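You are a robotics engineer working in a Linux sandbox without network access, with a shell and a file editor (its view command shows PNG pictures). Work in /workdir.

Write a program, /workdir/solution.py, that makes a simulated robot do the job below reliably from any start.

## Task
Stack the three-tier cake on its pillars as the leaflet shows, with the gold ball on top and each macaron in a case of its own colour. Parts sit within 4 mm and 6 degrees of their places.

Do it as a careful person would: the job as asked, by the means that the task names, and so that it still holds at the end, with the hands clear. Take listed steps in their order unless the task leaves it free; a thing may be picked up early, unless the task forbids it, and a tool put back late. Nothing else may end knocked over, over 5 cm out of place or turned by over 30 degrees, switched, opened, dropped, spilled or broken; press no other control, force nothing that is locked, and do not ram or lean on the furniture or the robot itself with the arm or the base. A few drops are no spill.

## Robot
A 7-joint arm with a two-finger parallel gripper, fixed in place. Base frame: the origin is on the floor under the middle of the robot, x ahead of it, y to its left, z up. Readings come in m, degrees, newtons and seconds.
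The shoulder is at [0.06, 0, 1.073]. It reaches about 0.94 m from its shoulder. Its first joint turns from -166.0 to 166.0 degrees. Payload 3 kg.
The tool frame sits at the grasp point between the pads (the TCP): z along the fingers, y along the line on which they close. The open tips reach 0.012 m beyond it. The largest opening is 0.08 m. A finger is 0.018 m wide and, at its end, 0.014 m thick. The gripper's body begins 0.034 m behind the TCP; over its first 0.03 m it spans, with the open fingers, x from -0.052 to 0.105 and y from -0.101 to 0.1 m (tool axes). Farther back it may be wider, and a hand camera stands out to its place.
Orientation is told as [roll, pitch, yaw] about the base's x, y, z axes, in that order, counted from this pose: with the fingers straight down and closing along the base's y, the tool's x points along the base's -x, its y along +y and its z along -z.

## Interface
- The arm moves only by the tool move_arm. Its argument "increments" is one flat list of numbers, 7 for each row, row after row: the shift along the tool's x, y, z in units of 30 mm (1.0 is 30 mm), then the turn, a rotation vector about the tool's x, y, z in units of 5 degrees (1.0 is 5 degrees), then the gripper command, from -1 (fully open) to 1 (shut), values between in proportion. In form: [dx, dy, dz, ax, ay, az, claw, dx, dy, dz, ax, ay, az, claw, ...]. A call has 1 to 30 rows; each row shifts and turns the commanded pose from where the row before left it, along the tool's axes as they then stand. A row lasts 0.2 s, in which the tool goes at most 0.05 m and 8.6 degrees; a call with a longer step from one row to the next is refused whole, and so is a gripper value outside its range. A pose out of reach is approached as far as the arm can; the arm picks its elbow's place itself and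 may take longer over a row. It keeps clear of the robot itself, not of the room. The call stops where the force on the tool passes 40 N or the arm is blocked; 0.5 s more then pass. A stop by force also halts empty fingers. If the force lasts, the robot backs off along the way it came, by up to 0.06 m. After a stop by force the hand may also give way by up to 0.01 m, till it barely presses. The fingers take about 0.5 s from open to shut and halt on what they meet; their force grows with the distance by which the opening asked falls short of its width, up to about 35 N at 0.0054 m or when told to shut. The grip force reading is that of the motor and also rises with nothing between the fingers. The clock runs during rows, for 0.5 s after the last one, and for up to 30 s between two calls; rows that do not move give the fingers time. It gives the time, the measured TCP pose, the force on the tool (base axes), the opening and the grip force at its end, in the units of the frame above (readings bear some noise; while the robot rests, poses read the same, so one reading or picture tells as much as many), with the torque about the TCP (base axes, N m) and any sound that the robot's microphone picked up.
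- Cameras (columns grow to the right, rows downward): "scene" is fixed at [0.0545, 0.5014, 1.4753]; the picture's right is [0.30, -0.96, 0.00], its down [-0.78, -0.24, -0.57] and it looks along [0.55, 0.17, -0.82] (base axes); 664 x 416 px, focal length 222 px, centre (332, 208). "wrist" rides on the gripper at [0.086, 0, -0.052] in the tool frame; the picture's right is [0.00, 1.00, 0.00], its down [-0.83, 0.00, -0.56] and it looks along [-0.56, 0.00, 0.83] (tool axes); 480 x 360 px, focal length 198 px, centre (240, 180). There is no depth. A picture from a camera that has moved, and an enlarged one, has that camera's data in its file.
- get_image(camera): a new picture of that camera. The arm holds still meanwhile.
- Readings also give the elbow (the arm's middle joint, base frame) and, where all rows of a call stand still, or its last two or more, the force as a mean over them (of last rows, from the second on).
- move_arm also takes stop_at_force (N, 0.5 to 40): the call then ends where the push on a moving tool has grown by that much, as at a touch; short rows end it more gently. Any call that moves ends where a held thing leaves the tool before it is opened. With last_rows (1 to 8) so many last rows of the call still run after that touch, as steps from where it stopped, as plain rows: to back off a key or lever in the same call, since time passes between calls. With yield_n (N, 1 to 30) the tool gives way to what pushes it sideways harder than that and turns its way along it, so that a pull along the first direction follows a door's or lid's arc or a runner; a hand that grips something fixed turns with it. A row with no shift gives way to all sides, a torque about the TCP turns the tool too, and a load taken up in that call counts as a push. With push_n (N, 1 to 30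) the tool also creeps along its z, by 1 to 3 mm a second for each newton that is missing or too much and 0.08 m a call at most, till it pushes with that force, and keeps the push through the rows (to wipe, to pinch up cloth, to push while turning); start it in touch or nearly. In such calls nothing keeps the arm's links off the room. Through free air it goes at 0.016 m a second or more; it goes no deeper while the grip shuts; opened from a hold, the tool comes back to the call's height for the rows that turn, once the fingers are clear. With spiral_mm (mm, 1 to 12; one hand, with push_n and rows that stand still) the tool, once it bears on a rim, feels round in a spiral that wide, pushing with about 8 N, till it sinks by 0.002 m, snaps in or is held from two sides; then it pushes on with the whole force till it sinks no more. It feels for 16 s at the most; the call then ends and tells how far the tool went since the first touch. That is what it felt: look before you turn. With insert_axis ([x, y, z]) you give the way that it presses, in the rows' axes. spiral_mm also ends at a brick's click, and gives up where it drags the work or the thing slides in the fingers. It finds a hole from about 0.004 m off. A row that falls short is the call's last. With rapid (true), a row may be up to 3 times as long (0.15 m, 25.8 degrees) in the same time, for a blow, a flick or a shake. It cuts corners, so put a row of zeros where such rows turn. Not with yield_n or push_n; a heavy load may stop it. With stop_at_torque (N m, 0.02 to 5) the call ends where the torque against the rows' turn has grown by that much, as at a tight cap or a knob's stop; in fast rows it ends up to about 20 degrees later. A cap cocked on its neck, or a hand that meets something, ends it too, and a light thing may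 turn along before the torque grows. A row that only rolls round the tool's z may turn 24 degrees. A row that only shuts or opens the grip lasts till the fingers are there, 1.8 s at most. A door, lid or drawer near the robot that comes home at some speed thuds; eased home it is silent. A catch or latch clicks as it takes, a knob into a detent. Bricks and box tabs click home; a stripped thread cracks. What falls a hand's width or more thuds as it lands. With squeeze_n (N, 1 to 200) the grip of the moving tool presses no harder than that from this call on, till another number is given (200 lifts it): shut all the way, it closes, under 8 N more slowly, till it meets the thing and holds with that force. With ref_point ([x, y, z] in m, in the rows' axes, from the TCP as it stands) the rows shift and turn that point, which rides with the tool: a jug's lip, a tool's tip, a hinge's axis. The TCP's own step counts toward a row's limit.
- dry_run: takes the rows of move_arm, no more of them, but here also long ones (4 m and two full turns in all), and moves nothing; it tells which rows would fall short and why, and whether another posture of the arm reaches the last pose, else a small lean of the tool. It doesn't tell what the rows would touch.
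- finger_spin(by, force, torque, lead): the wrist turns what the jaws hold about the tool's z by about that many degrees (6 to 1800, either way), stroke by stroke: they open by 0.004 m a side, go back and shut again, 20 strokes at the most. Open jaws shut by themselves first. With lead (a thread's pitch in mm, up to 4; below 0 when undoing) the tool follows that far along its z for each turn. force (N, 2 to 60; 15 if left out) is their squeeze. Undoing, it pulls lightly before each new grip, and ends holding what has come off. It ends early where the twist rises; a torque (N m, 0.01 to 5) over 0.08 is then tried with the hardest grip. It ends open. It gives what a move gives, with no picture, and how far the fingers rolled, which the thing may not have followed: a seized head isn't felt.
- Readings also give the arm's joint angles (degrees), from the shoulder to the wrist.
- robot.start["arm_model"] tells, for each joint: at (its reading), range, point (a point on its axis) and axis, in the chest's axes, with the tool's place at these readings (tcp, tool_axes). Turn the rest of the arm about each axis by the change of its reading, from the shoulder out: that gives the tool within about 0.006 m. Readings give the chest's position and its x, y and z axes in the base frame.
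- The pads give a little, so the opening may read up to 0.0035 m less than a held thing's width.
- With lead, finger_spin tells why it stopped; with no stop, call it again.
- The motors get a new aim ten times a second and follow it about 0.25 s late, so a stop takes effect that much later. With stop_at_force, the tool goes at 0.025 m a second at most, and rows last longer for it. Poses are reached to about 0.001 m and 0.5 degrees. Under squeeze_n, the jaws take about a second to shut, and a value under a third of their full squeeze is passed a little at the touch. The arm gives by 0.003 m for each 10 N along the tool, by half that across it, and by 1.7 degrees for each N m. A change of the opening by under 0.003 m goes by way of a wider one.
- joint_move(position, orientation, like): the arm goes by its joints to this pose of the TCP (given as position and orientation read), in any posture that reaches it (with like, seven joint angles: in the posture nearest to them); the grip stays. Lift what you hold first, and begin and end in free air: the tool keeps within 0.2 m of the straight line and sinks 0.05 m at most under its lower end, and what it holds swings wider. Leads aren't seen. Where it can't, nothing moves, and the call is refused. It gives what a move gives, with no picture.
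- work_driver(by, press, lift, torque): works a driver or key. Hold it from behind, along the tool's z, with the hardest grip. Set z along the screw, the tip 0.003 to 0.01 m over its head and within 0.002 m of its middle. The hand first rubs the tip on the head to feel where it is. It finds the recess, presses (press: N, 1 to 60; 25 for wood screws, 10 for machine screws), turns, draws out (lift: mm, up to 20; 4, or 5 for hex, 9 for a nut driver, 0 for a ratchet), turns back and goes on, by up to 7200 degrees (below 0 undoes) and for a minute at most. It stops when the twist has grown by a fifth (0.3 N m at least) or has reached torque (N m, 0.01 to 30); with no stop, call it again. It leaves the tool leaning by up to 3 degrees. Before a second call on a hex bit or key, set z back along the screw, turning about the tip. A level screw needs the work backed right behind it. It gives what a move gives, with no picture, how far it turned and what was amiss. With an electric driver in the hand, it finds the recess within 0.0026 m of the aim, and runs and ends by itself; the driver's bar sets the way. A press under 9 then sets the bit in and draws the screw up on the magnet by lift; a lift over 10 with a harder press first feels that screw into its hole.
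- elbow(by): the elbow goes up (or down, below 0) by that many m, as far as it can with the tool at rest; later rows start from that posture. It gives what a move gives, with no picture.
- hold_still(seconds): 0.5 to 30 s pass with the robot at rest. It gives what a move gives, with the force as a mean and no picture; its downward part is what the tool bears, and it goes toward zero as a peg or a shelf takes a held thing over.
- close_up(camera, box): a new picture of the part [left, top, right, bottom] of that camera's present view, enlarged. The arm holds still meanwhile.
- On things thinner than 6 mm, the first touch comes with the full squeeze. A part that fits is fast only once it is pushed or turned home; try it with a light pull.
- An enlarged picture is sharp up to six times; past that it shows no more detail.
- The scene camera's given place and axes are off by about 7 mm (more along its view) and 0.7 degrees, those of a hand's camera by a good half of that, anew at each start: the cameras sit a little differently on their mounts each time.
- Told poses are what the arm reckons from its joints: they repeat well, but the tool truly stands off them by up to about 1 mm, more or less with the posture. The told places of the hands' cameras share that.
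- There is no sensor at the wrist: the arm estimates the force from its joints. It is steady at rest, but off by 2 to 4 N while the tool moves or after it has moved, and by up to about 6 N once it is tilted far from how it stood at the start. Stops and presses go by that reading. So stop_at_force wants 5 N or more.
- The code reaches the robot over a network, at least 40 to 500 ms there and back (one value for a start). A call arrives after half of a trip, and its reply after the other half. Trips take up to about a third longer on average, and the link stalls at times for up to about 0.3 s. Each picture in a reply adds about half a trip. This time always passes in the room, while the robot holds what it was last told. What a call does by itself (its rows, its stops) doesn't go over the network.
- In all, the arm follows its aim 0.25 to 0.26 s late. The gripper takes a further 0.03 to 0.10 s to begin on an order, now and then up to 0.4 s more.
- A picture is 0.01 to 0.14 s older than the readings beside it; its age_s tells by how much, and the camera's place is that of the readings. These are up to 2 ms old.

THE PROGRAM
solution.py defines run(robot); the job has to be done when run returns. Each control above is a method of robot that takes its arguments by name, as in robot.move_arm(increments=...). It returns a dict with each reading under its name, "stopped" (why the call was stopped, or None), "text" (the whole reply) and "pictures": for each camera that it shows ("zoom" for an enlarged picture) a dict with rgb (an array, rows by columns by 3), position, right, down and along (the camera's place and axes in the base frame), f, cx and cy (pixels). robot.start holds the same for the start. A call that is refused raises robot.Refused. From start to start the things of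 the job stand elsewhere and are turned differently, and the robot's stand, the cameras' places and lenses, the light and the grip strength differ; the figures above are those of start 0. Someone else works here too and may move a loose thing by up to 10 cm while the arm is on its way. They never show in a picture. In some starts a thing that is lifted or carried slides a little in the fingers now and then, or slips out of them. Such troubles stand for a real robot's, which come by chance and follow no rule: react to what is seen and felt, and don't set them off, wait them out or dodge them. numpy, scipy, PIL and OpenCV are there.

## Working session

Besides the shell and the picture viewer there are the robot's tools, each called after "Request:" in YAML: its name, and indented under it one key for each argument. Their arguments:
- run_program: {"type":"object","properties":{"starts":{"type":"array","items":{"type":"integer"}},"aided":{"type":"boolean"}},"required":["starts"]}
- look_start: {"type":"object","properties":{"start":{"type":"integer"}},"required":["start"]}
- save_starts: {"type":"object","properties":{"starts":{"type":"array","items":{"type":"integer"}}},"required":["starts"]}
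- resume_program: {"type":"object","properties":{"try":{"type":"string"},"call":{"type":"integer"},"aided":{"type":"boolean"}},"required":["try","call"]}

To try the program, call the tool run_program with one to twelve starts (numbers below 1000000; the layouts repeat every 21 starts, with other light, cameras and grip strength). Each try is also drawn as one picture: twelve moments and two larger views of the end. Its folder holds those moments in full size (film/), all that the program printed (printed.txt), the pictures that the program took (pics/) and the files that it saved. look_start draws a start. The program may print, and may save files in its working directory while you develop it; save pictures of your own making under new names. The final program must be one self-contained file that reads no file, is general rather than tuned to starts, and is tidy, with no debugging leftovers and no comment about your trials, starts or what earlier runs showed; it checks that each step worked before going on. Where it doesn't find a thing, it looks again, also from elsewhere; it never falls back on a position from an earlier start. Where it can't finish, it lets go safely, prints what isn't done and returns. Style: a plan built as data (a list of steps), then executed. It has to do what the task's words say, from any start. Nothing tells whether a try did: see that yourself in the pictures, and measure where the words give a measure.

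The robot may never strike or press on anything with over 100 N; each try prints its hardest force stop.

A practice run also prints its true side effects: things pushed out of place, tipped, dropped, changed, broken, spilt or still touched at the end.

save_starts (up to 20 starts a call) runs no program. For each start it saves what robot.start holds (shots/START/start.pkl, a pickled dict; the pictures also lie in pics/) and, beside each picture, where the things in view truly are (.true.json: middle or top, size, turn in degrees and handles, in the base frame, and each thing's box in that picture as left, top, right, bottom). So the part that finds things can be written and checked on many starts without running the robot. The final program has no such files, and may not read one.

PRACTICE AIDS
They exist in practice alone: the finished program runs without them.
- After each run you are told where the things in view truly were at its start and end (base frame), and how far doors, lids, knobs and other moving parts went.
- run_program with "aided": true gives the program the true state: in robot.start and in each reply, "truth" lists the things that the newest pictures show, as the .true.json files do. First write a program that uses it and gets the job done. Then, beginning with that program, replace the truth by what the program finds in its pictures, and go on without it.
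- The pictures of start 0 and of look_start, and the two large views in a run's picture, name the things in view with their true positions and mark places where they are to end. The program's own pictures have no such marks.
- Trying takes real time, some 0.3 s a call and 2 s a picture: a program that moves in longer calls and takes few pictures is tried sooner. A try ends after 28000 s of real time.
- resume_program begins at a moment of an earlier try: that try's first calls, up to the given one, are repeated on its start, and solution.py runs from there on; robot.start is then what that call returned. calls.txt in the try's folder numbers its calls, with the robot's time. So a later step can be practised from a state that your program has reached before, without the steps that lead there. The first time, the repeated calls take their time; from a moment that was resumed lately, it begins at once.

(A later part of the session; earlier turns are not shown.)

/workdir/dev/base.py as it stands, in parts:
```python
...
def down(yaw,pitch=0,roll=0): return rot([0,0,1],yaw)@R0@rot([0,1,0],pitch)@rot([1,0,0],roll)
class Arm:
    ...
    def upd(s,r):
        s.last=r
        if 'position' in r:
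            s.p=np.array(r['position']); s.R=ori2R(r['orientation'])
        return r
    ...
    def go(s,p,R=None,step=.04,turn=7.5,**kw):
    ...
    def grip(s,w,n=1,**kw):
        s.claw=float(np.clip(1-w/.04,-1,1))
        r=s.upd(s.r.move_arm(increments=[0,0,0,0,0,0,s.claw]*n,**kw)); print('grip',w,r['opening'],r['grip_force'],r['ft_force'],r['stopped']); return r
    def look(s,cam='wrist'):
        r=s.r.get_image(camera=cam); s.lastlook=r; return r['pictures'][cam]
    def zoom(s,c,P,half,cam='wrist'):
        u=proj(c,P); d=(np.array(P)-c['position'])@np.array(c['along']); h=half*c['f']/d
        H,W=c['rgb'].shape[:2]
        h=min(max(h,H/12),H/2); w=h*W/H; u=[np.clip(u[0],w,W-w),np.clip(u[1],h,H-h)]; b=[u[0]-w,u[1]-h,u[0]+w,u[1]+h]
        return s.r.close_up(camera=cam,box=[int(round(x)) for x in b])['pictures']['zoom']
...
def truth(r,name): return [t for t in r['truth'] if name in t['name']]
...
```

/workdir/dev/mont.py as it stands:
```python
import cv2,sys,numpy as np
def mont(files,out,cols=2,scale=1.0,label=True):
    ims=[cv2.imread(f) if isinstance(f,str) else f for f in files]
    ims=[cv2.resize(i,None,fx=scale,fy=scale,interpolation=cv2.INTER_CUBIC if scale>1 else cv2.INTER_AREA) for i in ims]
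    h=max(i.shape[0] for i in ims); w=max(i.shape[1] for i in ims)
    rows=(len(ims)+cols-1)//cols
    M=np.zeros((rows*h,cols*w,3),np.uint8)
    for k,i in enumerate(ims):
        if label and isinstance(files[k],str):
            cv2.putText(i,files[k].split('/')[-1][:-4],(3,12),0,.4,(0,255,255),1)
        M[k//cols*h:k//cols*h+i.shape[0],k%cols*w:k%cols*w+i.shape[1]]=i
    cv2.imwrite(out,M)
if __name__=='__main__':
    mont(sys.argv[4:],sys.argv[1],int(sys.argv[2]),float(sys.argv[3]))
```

View /tmp/a.png

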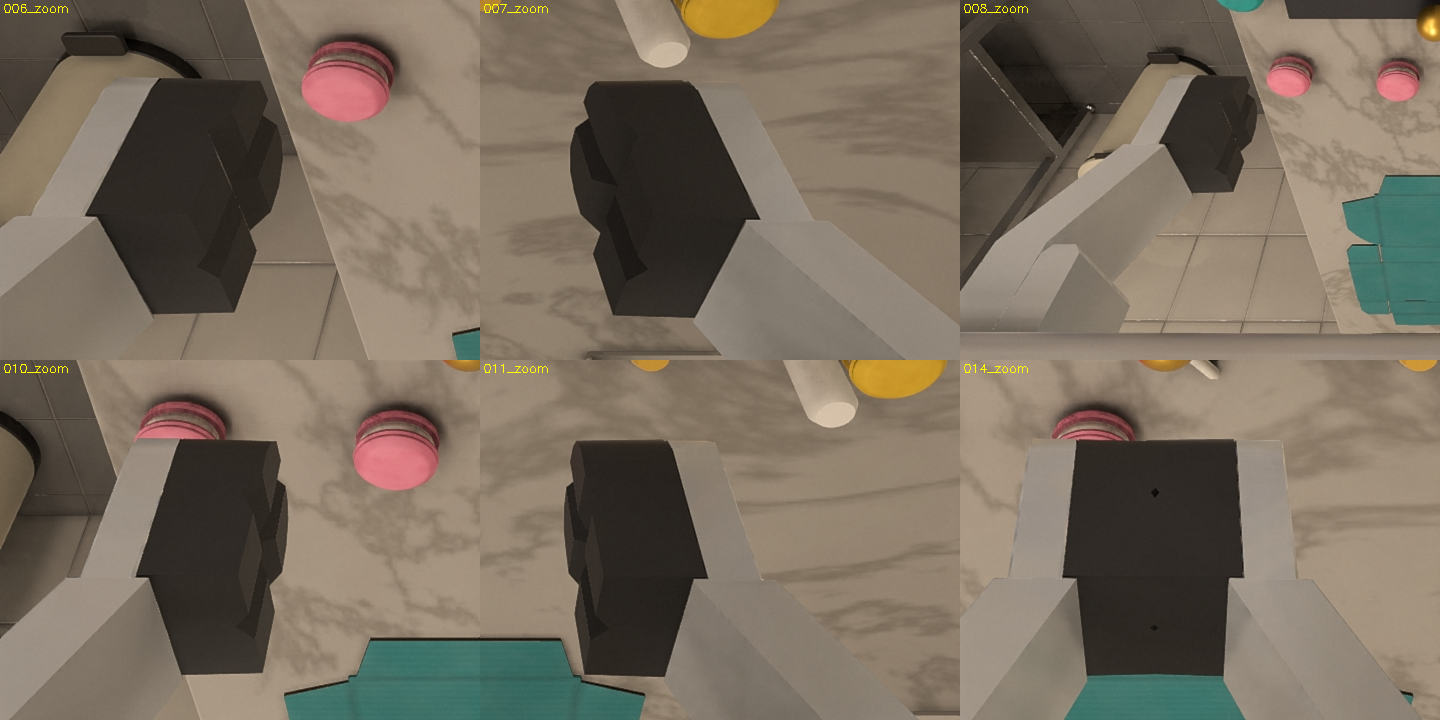

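View /tmp/b.png

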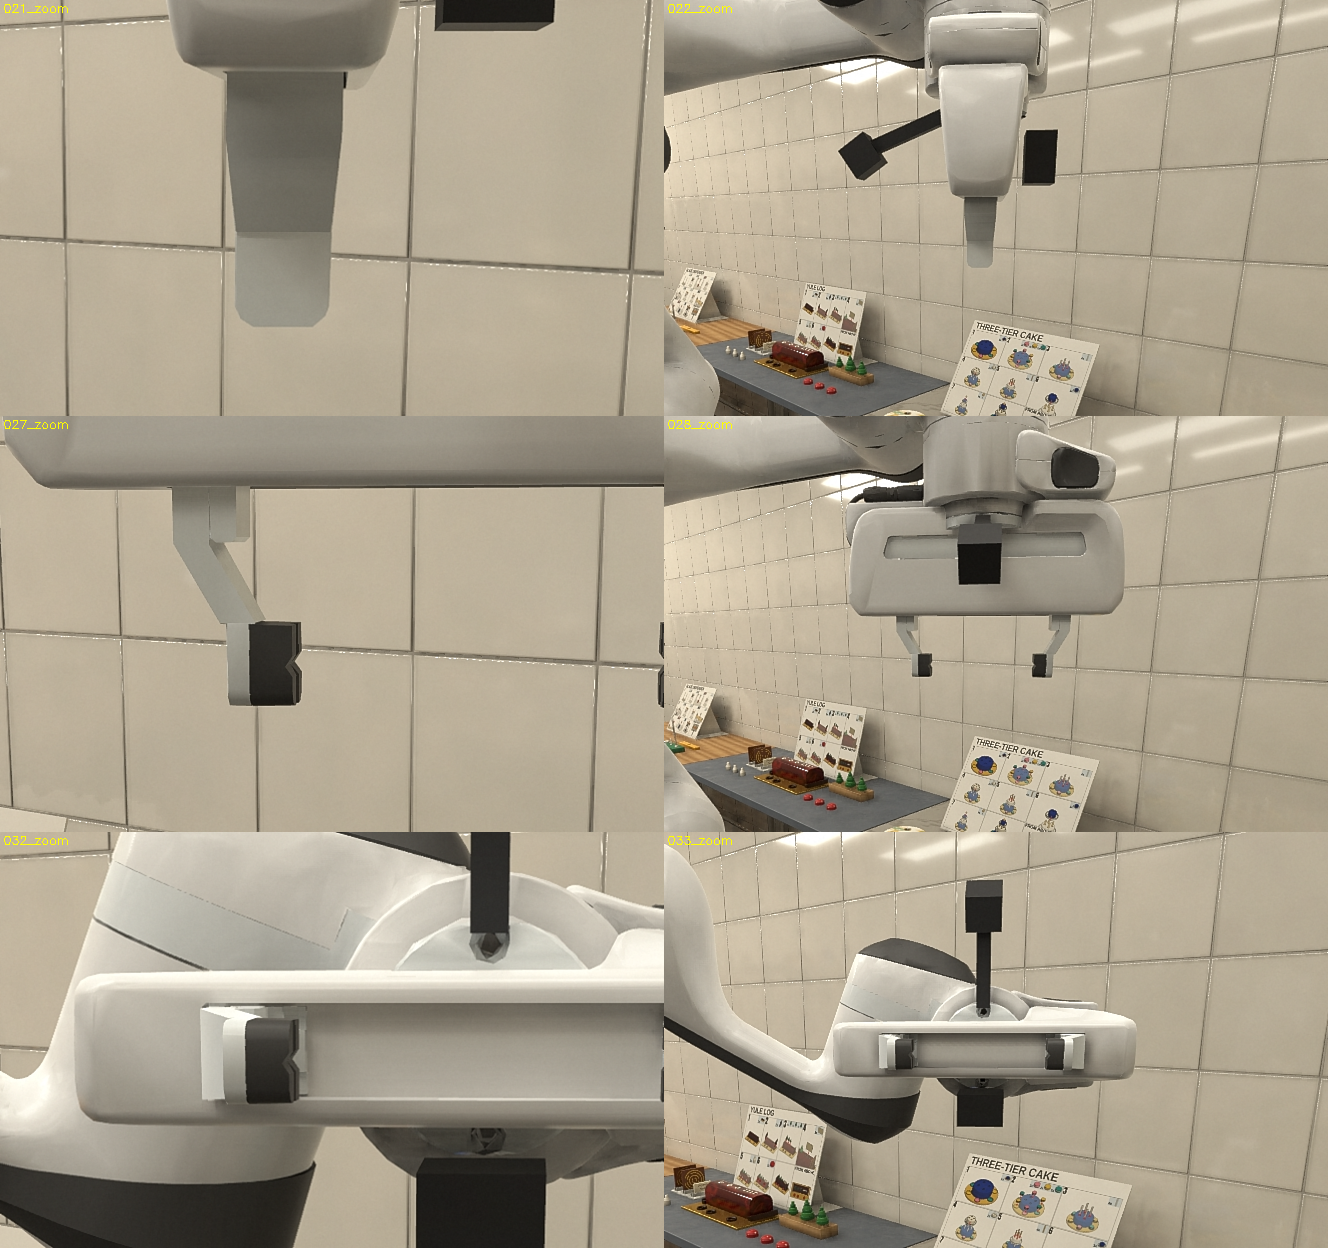

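```bash
cd /workdir; cat >> dev/base.py <<'E'
def rimR(az,al,sgn):
    u=np.array([np.cos(np.radians(az)),np.sin(np.radians(az)),0]); Z=np.array([0,0,1.]); a=np.radians(al)
    z=-(Z*np.cos(a)+u*np.sin(a)); y=sgn*(u*np.cos(a)-Z*np.sin(a)); return np.stack([np.cross(y,z),y,z],1),u
def tr(r,name): return [(t['centre'],t['yaw'],t['tilt']) for t in truth(r,name)]
E
cat dev/base.py > solution.py; cat >> solution.py <<'E'
def run(robot):
    a=Arm(robot)
    def st(name):
        r=robot.hold_still(seconds=1); c=a.look('scene'); print('   ',r['ft_force'],r['ft_torque'],r['opening'],tr(a.lastlook,name)); a.zoom(c,a.p+[.03,0,0.01],.05,'scene')
    for name,C,ri,az,al in (('top tier',[.202,.453],.055,170,20),('middle tier',[.351,.565],.079,160,20)):
        R,u=rimR(az,al,1); out=R[:,1]
        corner=np.r_[C,.770]+u*(ri-.0006)
        w=.014; d=.009
        p=corner+R[:,2]*(d-.012)+out*(w/2-.0012)
        a.grip(w,3)
        a.go([a.p[0],a.p[1],.98]); a.go(p+[0,0,.15],R); a.go(p-R[:,2]*.02+[0,0,.002]); st(name)
        a.go(p,stop_at_force=6); st(name)
        a.claw=1; a.go(p-out*.002); a.grip(0,3); st(name)
        a.go(a.p+[0,0,.04],step=.008); st(name); a.look()
        robot.hold_still(seconds=10); st(name)
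        a.go(a.p-[0,0,.04],step=.008,stop_at_force=6); a.grip(w,3); a.go(a.p+[0,0,.1]); print(tr(a.last,name))
E
```

```text
(no output)
```

Request:
run_program:
  starts: [3]
  aided: true

```text
start 3: the program ran to its end; ended at 78 s after 56 calls; force stops 0; side effects: none; picture: runs/007_start3/film.png
truly, at the start (base frame, m): middle tier middle [0.351, 0.565, 0.774], turned -59.0 degrees; top tier middle [0.202, 0.453, 0.77], turned -130.0 degrees; long pillar middle [0.755, 0.245, 0.801], turned 137.0 degrees; long pillar middle [0.789, 0.214, 0.801], turned 137.0 degrees; long pillar middle [0.822, 0.183, 0.801], turned 137.0 degrees; long pillar middle [0.856, 0.152, 0.801], turned 137.0 degrees; short pillar middle [0.718, 0.206, 0.792], turned 137.0 degrees; short pillar middle [0.752, 0.175, 0.792], turned 137.0 degrees; short pillar middle [0.786, 0.143, 0.792], turned 137.0 degrees; short pillar middle [0.819, 0.112, 0.792], turned 137.0 degrees; chocolate ball middle [0.776, 0.393, 0.751], turned 27.0 degrees; teal macaron middle [0.595, 0.13, 0.757], turned -176.0 degrees; yellow macaron middle [0.782, 0.056, 0.756], turned 50.0 degrees; pink macaron middle [0.734, -0.074, 0.752], turned 120.0 degrees; teal macaron middle [0.659, -0.002, 0.757], turned -162.0 degrees; yellow macaron middle [0.713, 0.038, 0.757], turned 127.0 degrees
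truly, at the end (base frame, m): middle tier middle [0.356, 0.567, 0.774], turned -59.0 degrees; top tier middle [0.205, 0.45, 0.77], turned -134.0 degrees; long pillar middle [0.755, 0.245, 0.801], turned 137.0 degrees; long pillar middle [0.789, 0.214, 0.801], turned 137.0 degrees; long pillar middle [0.822, 0.183, 0.801], turned 137.0 degrees; long pillar middle [0.856, 0.152, 0.801], turned 137.0 degrees; short pillar middle [0.718, 0.206, 0.792], turned 137.0 degrees; short pillar middle [0.752, 0.175, 0.792], turned 137.0 degrees; short pillar middle [0.786, 0.143, 0.792], turned 137.0 degrees; short pillar middle [0.819, 0.112, 0.792], turned 137.0 degrees; chocolate ball middle [0.776, 0.393, 0.751], turned 27.0 degrees; teal macaron middle [0.595, 0.13, 0.757], turned -176.0 degrees; yellow macaron middle [0.782, 0.056, 0.756], turned 50.0 degrees; pink macaron middle [0.734, -0.074, 0.752], turned 120.0 degrees; teal macaron middle [0.659, -0.002, 0.757], turned -162.0 degrees; yellow macaron middle [0.713, 0.038, 0.757], turned 127.0 degrees
043 [([0.2, 0.451, 0.816], -133.0, 8)]
    [0.9, -0.7, -1.4] [0.14, 0.26, -0.03] 0.0043 [([0.2, 0.451, 0.816], -133.0, 8)]
go [0.1441 0.463  0.7717] err mm [-0.4  0.   0.3] deg 0.0 None F [1.4, 1.6, -1.9] T [-0.08, 0.27, 0.03] op 0.0043 45.7 q [55.8, 27.8, 24.8, 134.6, -61.4, 36.1, 53.9] t 36.1
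grip 0.014 0.0143 0.1 [2.3, 1.7, 2.1] None
go [0.1438 0.4629 0.8717] err mm [-0.1 -0.6  0. ] deg 0.14 None F [2.6, -0.4, 0.2] T [0.17, 0.38, -0.04] op 0.0143 0.1 q [49.7, 11.1, 33.4, 139.7, -42.4, 40.4, 37.9] t 38.9
[([0.205, 0.45, 0.77], -134.0, 0)]
grip 0.014 0.0143 0.0 [1.4, -0.6, 1.1] None
go [0.1435 0.4627 0.98  ] err mm [-0.6 -0.3  0. ] deg 0.14 None F [1.4, -0.7, -1.0] T [0.13, 0.16, 0.06] op 0.0143 0.0 q [48.6, -5.7, 36.6, 138.9, -21.7, 49.6, 19.8] t 41.3
go [0.2712 0.594  0.9208] err mm [ 0.3  1.  -0. ] deg 0.24 None F [-0.5, 0.2, -0.4] T [0.03, 0.07, 0.03] op 0.0143 0.0 q [51.1, 28.5, 26.7, 105.1, -39.2, 58.1, 29.2] t 43.0
go [0.2648 0.5964 0.7916] err mm [-0.   0.3  0.9] deg 0.24 None F [1.3, -0.4, 1.2] T [0.18, 0.26, -0.05] op 0.0143 0.0 q [55.8, 41.9, 20.9, 103.3, -48.2, 48.8, 38.2] t 44.4
    [1.1, -1.5, 0.8] [0.29, 0.24, 0.05] 0.0143 [([0.351, 0.565, 0.774], -59.0, 0)]
go [0.2712 0.594  0.7708] err mm [ 0.2 -0.3 -0.5] deg 0.1 None F [0.4, -0.2, 0.3] T [-0.03, 0.2, 0.1] op 0.0143 0.0 q [56.0, 44.3, 19.6, 102.6, -49.6, 46.9, 39.0] t 48.0
    [0.7, 0.4, 0.1] [-0.13, 0.2, 0.12] 0.0143 [([0.351, 0.565, 0.774], -59.0, 0)]
go [0.273  0.5934 0.7715] err mm [-0.2  0.4  0.2] deg 0.61 None F [0.1, -0.2, -0.4] T [0.2, 0.38, -0.06] op 0.005 45.0 q [55.4, 44.3, 19.9, 102.6, -49.1, 46.7, 38.3] t 51.8
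grip 0 0.005 44.7 [0.2, 0.1, -0.3] None
    [-0.6, 0.1, 0.2] [0.22, 0.39, -0.09] 0.005 [([0.351, 0.573, 0.782], -55.0, 6)]
go [0.2729 0.5939 0.812 ] err mm [-0.1 -0.1 -0.5] deg 0.55 None F [0.3, -0.2, -4.4] T [0.2, 0.56, 0.04] op 0.005 45.3 q [54.5, 39.6, 21.5, 104.2, -46.5, 49.6, 35.9] t 57.7
    [0.4, 0.8, -5.2] [0.13, 0.55, 0.02] 0.005 [([0.351, 0.573, 0.822], -55.0, 7)]
    [0.7, 0.2, -4.9] [0.16, 0.6, 0.03] 0.005 [([0.351, 0.573, 0.822], -55.0, 7)]
go [0.2728 0.5938 0.7715] err mm [-0.7  0.4  0.3] deg 0.1 None F [-0.4, 0.7, -3.6] T [0.24, 0.53, 0.15] op 0.005 44.9 q [56.0, 44.3, 19.6, 102.4, -49.0, 47.1, 38.3] t 75.1
grip 0.014 0.0143 1.5 [4.2, -1.5, 0.4] None
go [0.2736 0.5935 0.8727] err mm [-0.3 -0.6 -1.6] deg 0.22 None F [0.9, 1.8, 0.1] T [-0.15, 0.2, -0.13] op 0.0139 0.0 q [53.0, 32.8, 23.7, 105.9, -42.4, 53.3, 32.2] t 77.8
[([0.356, 0.567, 0.774], -59.0, 0)]
```

```bash
cd /workdir; head -16 runs/007_start3/printed.txt | cut -c1-170; ls runs/007_start3/pics/*.png | xargs -n1 basename | tr '\n' ' '; python3 dev/mont.py /tmp/a.png 2 1 $(ls runs/007_start3/pics/*zoom.png | sed -n '2p;4p;7p;9p') $(ls runs/007_start3/pics/*wrist.png | tail -2)
```

```text
grip 0.014 0.0143 0.1 [-0.6, 0.5, 0.6] None
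go [0.4453 0.1926 0.98  ] err mm [-0.1 -0.1  0.2] deg 0.1 None F [-0.7, 1.1, 1.7] T [-0.04, -0.09, 0.2] op 0.0143 0.1 q [26.1, -12.5, 0.4, 147.3, 0.2, 45.2, 26.5] t 2.4
go [0.142  0.4636 0.9208] err mm [-0.3  0.3 -0.5] deg 0.28 None F [-0.9, -0.3, 0.5] T [0.24, 0.03, 0.05] op 0.0143 0.0 q [49.5, 3.3, 35.3, 139.8, -32.5, 44.2, 29.7] t 5.4
go [0.1353 0.4648 0.7916] err mm [-0.3  0.8  1. ] deg 0.14 None F [2.0, 0.4, 0.3] T [-0.11, 0.4, -0.02] op 0.0143 0.0 q [55.3, 24.7, 27.1, 135.5, -57.7, 37.7, 51.8] t 6.9
    [1.7, 1.1, 0.0] [-0.08, 0.31, 0.01] 0.0143 [([0.202, 0.453, 0.77], -130.0, 0)]
go [0.142  0.4636 0.7708] err mm [-0.  -0.5 -0.5] deg 0.1 None F [-1.4, 0.5, 0.6] T [-0.1, 0.0, -0.05] op 0.0143 0.1 q [56.1, 28.1, 24.8, 134.4, -61.7, 36.3, 54.4] t 10.6
    [-0.7, 1.1, 0.6] [-0.16, 0.1, -0.07] 0.0143 [([0.203, 0.453, 0.77], -131.0, 0)]
go [0.1439 0.4632 0.7715] err mm [-0.2 -0.  -0.3] deg 0.2 None F [-0.1, 0.2, 0.9] T [0.06, 0.17, 0.04] op 0.0043 45.2 q [55.8, 27.9, 24.8, 134.5, -61.5, 36.2, 54.0] t 13.
grip 0 0.0043 45.1 [0.2, 0.1, 0.7] None
    [0.9, -0.2, -0.3] [0.06, 0.27, 0.04] 0.0043 [([0.2, 0.451, 0.776], -133.0, 8)]
go [0.1437 0.4632 0.8113] err mm [ 0.4 -0.2  0.4] deg 0.0 None F [1.2, -0.8, -2.0] T [0.23, 0.26, -0.03] op 0.0043 45.2 q [53.2, 21.3, 28.3, 137.1, -54.5, 37.7, 48.0] t 1
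    [1.5, 0.3, -2.5] [0.11, 0.26, -0.12] 0.0043 [([0.2, 0.451, 0.816], -133.0, 8)]
    [0.9, -0.7, -1.4] [0.14, 0.26, -0.03] 0.0043 [([0.2, 0.451, 0.816], -133.0, 8)]
go [0.1441 0.463  0.7717] err mm [-0.4  0.   0.3] deg 0.0 None F [1.4, 1.6, -1.9] T [-0.08, 0.27, 0.03] op 0.0043 45.7 q [55.8, 27.8, 24.8, 134.6, -61.4, 36.1, 53.9] t 36
grip 0.014 0.0143 0.1 [2.3, 1.7, 2.1] None
go [0.1438 0.4629 0.8717] err mm [-0.1 -0.6  0. ] deg 0.14 None F [2.6, -0.4, 0.2] T [0.17, 0.38, -0.04] op 0.0143 0.1 q [49.7, 11.1, 33.4, 139.7, -42.4, 40.4, 37.9] t 38
000_scene.png 000_wrist.png 007_scene.png 008_zoom.png 011_scene.png 012_zoom.png 016_scene.png 017_zoom.png 020_scene.png 021_zoom.png 022_wrist.png 026_scene.png 027_zoom.png 038_scene.png 039_zoom.png 042_scene.png 043_zoom.png 047_scene.png 048_zoom.png 051_scene.png 052_zoom.png 053_wrist.png 057_scene.png 058_zoom.png 
```

View /tmp/a.png

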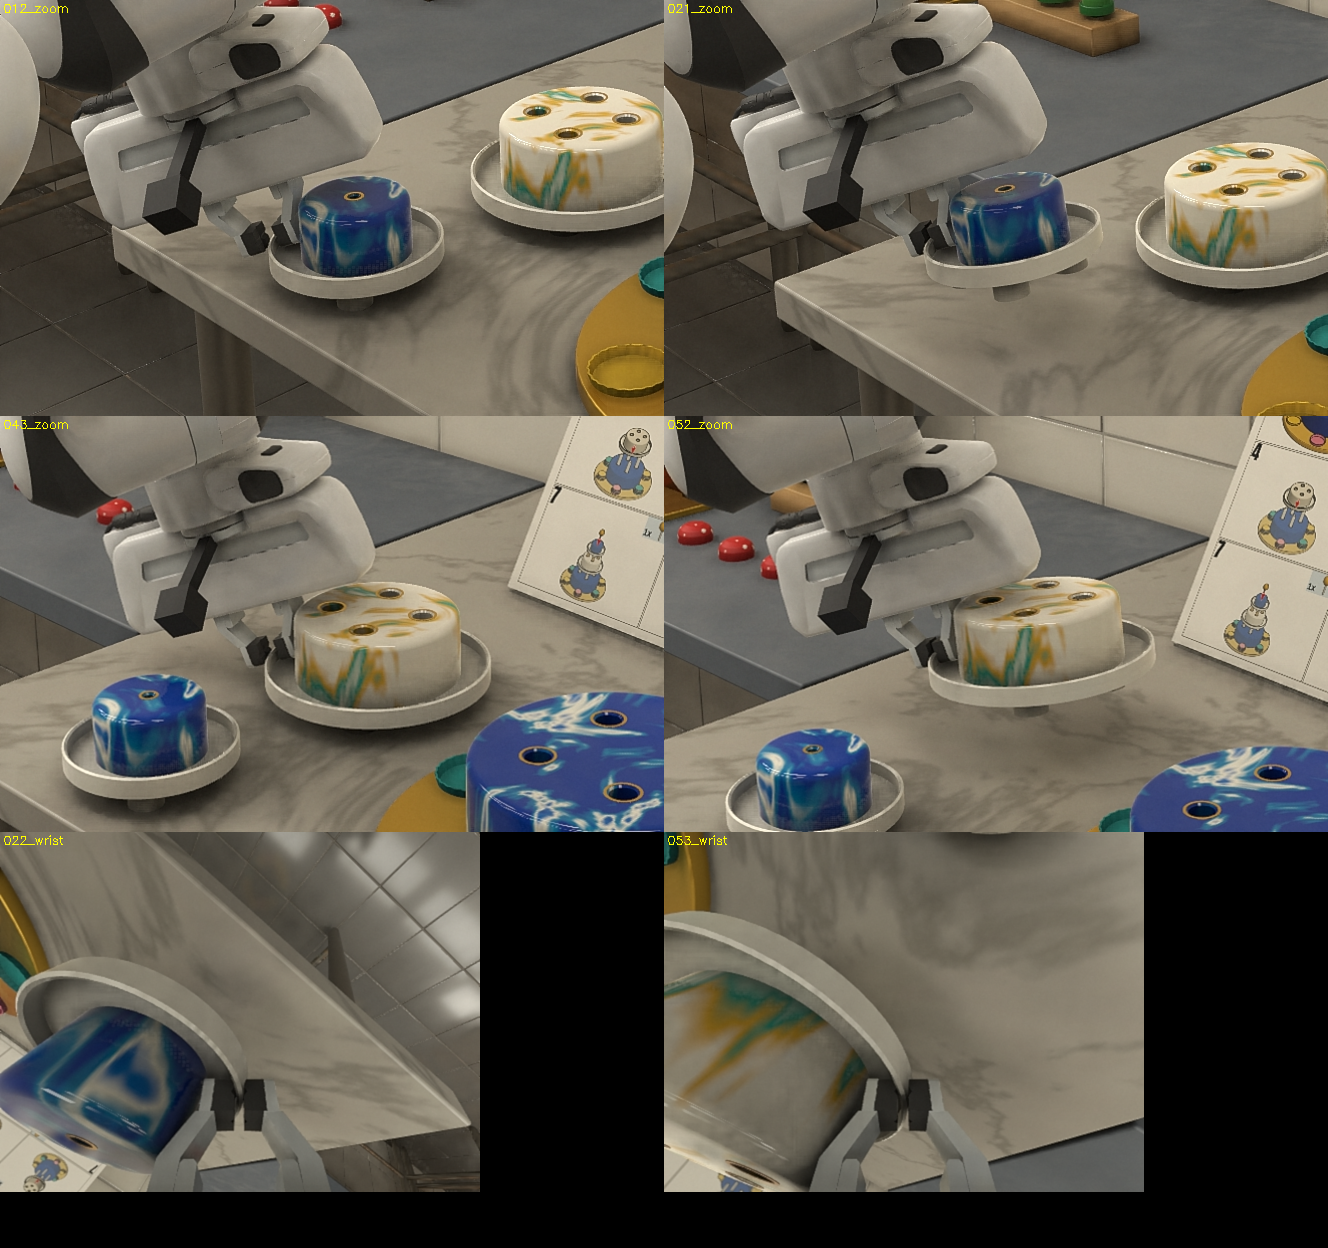

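```bash
cd /workdir
cat dev/base.py > solution.py; cat >> solution.py <<'E'
def run(robot):
    a=Arm(robot); a.verbose=False
    def pr(tag,r): a.upd(r); print(tag,r['position'],r['orientation'],r['ft_force'],r['opening'],r['stopped'],r['time_s'])
    def mv(rows,**k): return robot.move_arm(increments=[float(x) for r in rows for x in list(r)+[0]*(6-len(r))+[a.claw]],**k)
    pr('go',a.go([.45,.25,1.0],down(0)))
    pr('hold',robot.hold_still(seconds=1))
    for k in range(2): pr('zero',mv([[0]]))
    for k in range(4): pr('y+.5',mv([[0,.5/30]]))
    for k in range(2): pr('y+30',mv([[0,1]])); pr('y-30',mv([[0,-1],[0],[0]]))
    r=robot.joint_move(position=[.3,.5,1.1],orientation=[0,0,150]); pr('jm',r); print(r['joint angles'])
    r=robot.joint_move(position=[.55,.3,1.05],orientation=[0,0,0],like=[28,0,0,130,0,50,28]); pr('jm',r); print(r['joint angles'])
    B=np.array([.32518,.43859]); P=np.array([.5915,.3627])
    a.grip(.035,2); R=down(130)
    a.go([*P,.95],R); a.go([*P,.844],R); pr('at',a.go([*P,.844],R)); a.look(); a.claw=1; pr('shut',mv([[0]],squeeze_n=20))
    pr('up',a.go([*P,.96],R,step=.02)); c=a.look(); a.zoom(c,a.p-[0,0,.04],.05); print(truth(a.lastlook,'long')[:2])
    S=B+[.0466,0]; a.go([*S,.96],R); pr('over',a.go([*S,.917],R)); c=a.look(); a.zoom(c,a.p-[0,0,.1],.03)
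    pr('in',a.go([*S,.84],R,step=.005,stop_at_force=10)); print(a.last['text'][-300:]); pr('hold',robot.hold_still(seconds=1)); a.grip(.035,2); a.go([*S,.95],R); a.look(); print([t for t in truth(a.lastlook,'long') if t['centre'][0]<.5])
    a.grip(0,3); u=np.array([np.cos(np.radians(225)),np.sin(np.radians(225))]); R=down(135)
    a.go([*(B+u*.13),.95],R)
    for dz in (.004,-.006,-.012,-.018,-.024,-.03):
        a.go([*(B+u*.123),.812+dz],R); f0=robot.hold_still(seconds=.5)['ft_force']
        r=a.go([*(B+u*.098),.812+dz],R,step=.001,stop_at_force=5); print(dz,'gap',round(np.linalg.norm(a.p[:2]-B)-.09,4),np.round(np.array(r['ft_force'])-f0,1),r['stopped'])
    a.go([*(B+u*.13),.80],R);a.go([*(B+u*.13),.95],R); a.look(); print(truth(a.lastlook,'bottom'))
E
```

```text
(no output)
```

Request:
run_program:
  starts: [0]
  aided: true

```text
start 0: the program ran to its end; ended at 84 s after 55 calls; force stops 0; side effects: none; picture: runs/008_start0/film.png
truly, at the start (base frame, m): middle tier middle [0.128, 0.736, 0.774], turned -84.0 degrees; top tier middle [0.028, 0.561, 0.77], turned -46.0 degrees; long pillar middle [0.562, 0.398, 0.801], turned 130.0 degrees; long pillar middle [0.592, 0.363, 0.801], turned 130.0 degrees; long pillar middle [0.621, 0.327, 0.801], turned 130.0 degrees; long pillar middle [0.65, 0.292, 0.801], turned 130.0 degrees; short pillar middle [0.521, 0.363, 0.792], turned 130.0 degrees; short pillar middle [0.55, 0.328, 0.792], turned 130.0 degrees; short pillar middle [0.58, 0.293, 0.792], turned 130.0 degrees; short pillar middle [0.609, 0.257, 0.792], turned 130.0 degrees; chocolate ball middle [0.614, 0.144, 0.754], turned -108.0 degrees; teal macaron middle [0.689, 0.448, 0.752], turned 0.0 degrees; yellow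 macaron middle [0.441, 0.227, 0.757], turned -146.0 degrees; pink macaron middle [0.554, -0.008, 0.752], turned -42.0 degrees; teal macaron middle [0.458, 0.058, 0.752], turned -159.0 degrees; yellow macaron middle [0.77, 0.293, 0.752], turned -140.0 degrees
truly, at the end (base frame, m): middle tier middle [0.128, 0.736, 0.774], turned -84.0 degrees; top tier middle [0.028, 0.561, 0.77], turned -46.0 degrees; long pillar middle [0.562, 0.398, 0.801], turned 130.0 degrees; long pillar middle [0.372, 0.439, 0.807], turned 130.0 degrees; long pillar middle [0.621, 0.327, 0.801], turned 130.0 degrees; long pillar middle [0.65, 0.292, 0.801], turned 130.0 degrees; short pillar middle [0.521, 0.363, 0.792], turned 130.0 degrees; short pillar middle [0.55, 0.328, 0.792], turned 130.0 degrees; short pillar middle [0.58, 0.293, 0.792], turned 130.0 degrees; short pillar middle [0.609, 0.257, 0.792], turned 130.0 degrees; teal macaron middle [0.689, 0.448, 0.752], turned 0.0 degrees; yellow macaron middle [0.77, 0.293, 0.752], turned -140.0 degrees; bottom tier middle [0.326, 0.439, 0.776], turned -45.0 degrees; macaron slate middle [0.484, 0.173, 0.742], turned -45.0 degrees; pillar block middle [0.6, 0.31, 0.755], turned -50.0 degrees
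1, -0.4, 0.1] 0.0351 None 26.9
shut [0.5912, 0.363, 0.8439] [-0.1, 0.3, 129.7] [-0.1, -0.5, -0.4] 0.0156 None 28.7
up [0.5918, 0.3621, 0.96] [0.2, 0.0, 130.1] [0.3, -1.2, -1.4] 0.0156 None 30.5
[{'name': 'long pillar', 'centre': [0.562, 0.398, 0.801], 'size': [0.016, 0.016, 0.11], 'yaw': 130.0, 'tilt': 0, 'foot_top_z': [0.746, 0.856]}, {'name': 'long pillar', 'centre': [0.592, 0.362, 0.917], 'size': [0.016, 0.016, 0.11], 'yaw': 130.0, 'tilt': 0, 'foot_top_z': [0.862, 0.972]}]
over [0.372, 0.4386, 0.9178] [-0.3, -0.3, 130.0] [0.8, 0.6, 0.1] 0.0156 None 33.4
in [0.3724, 0.439, 0.8499] [0.0, 0.2, 129.9] [0.4, 0.5, 1.8] 0.0156 stopped in row 16: the force on the tool changed by as much as was asked; the commanded pose now lies on the row's line, as far along as the tool got 37.4
allow a turn about the tool's z of: [230.0, -170.0]
chest position: [0.0, -0.0, 1.073]
chest axes: [[1.0, 0.0, 0.0], [0.0, 1.0, 0.0], [0.0, 0.0, 1.0]]
stopped in row 16: the force on the tool changed by as much as was asked; the commanded pose now lies on the row's line, as far along as the tool got
hold [0.3718, 0.439, 0.85] [0.1, 0.0, 129.9] [2.3, 1.2, 0.2] 0.0156 None 38.9
grip 0.035 0.0355 0.0 [1.2, -0.3, 0.3] None
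[{'name': 'long pillar', 'centre': [0.371, 0.438, 0.807], 'size': [0.016, 0.016, 0.11], 'yaw': 130.0, 'tilt': 0, 'foot_top_z': [0.752, 0.862]}]
grip 0 0.0 13.5 [0.5, 2.0, 0.0] None
0.004 gap 0.0133 [-0.1  1.4 -0.1] stopped in row 23: the force on the tool changed by as much as was asked; the commanded pose now lies on the row's line, as far along as the tool got
-0.006 gap 0.0132 [ 1.8 -2.   0.4] stopped in row 23: the force on the tool changed by as much as was asked; the commanded pose now lies on the row's line, as far along as the tool got
-0.012 gap 0.0156 [ 0.6 -2.   0.6] stopped in row 21: the force on the tool changed by as much as was asked; the commanded pose now lies on the row's line, as far along as the tool got
-0.018 gap 0.0191 [-1.1 -1.9 -0.1] stopped in row 16: the force on the tool changed by as much as was asked; the commanded pose now lies on the row's line, as far along as the tool got
-0.024 gap 0.0226 [-0.4  0.3  1. ] stopped in row 12: the force on the tool changed by as much as was asked; the commanded pose now lies on the row's line, as far along as the tool got
-0.03 gap 0.024 [-1.1 -0.4  0.2] stopped in row 13: the force on the tool changed by as much as was asked; the commanded pose now lies on the row's line, as far along as the tool got
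[]
```

```bash
cd /workdir; head -19 runs/008_start0/printed.txt | cut -c1-150; python3 dev/mont.py /tmp/a.png 3 1 $(ls runs/008_start0/pics/*.png | sed -n '3,8p')
```

```text
go [0.4493, 0.2509, 0.9999] [-0.1, 0.0, -0.1] [-1.2, -0.7, -0.7] 0.08 None 2.3
hold [0.4495, 0.2504, 1.0] [0.0, 0.0, -0.1] [0.6, 0.1, -0.4] 0.08 None 3.9
zero [0.4495, 0.2504, 0.9999] [0.0, 0.0, -0.1] [0.5, -0.1, 0.0] 0.08 None 4.7
zero [0.4495, 0.2504, 0.9999] [0.0, 0.0, -0.1] [0.7, 0.0, 0.1] 0.08 None 5.4
y+.5 [0.4495, 0.2504, 0.9999] [0.0, 0.0, -0.1] [0.9, 0.5, 0.2] 0.08 None 6.2
y+.5 [0.4491, 0.2514, 1.0] [0.0, 0.0, -0.1] [0.7, 0.3, -0.9] 0.08 None 7.0
y+.5 [0.4498, 0.2515, 0.9998] [0.0, 0.0, -0.1] [0.2, 0.7, 0.8] 0.08 None 7.7
y+.5 [0.4496, 0.2515, 1.0] [0.0, 0.0, -0.1] [-0.1, 0.6, 1.1] 0.08 None 8.5
y+30 [0.4495, 0.2826, 1.0003] [-0.1, 0.0, -0.1] [-0.7, 1.4, 2.3] 0.08 None 9.2
y-30 [0.4498, 0.2525, 1.0006] [0.0, 0.0, -0.1] [0.8, 1.9, 0.3] 0.08 None 10.4
y+30 [0.4492, 0.2824, 1.0007] [-0.1, 0.0, 0.0] [0.9, -0.1, 0.8] 0.08 None 11.2
y-30 [0.4496, 0.2522, 1.0001] [0.0, 0.0, -0.1] [0.4, 2.2, 0.1] 0.08 None 12.3
jm [0.2993, 0.5, 1.1001] [0.1, 0.0, 150.0] [0.6, 0.9, 1.0] 0.08 None 15.8
[48.2, 0.0, 16.2, 114.1, 0.0, 65.9, -85.6]
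jm [0.5506, 0.3, 1.0496] [0.2, -0.2, -0.2] [0.8, 1.7, 0.9] 0.08 None 19.3
[32.0, 5.6, -0.6, 114.8, 0.1, 59.4, 31.6]
grip 0.035 0.0351 0.0 [1.1, 1.0, 1.6] None
at [0.5912, 0.3632, 0.8437] [-0.1, 0.3, 129.7] [-0.1, -0.4, 0.1] 0.0351 None 26.9
shut [0.5912, 0.363, 0.8439] [-0.1, 0.3, 129.7] [-0.1, -0.5, -0.4] 0.0156 None 28.7
```

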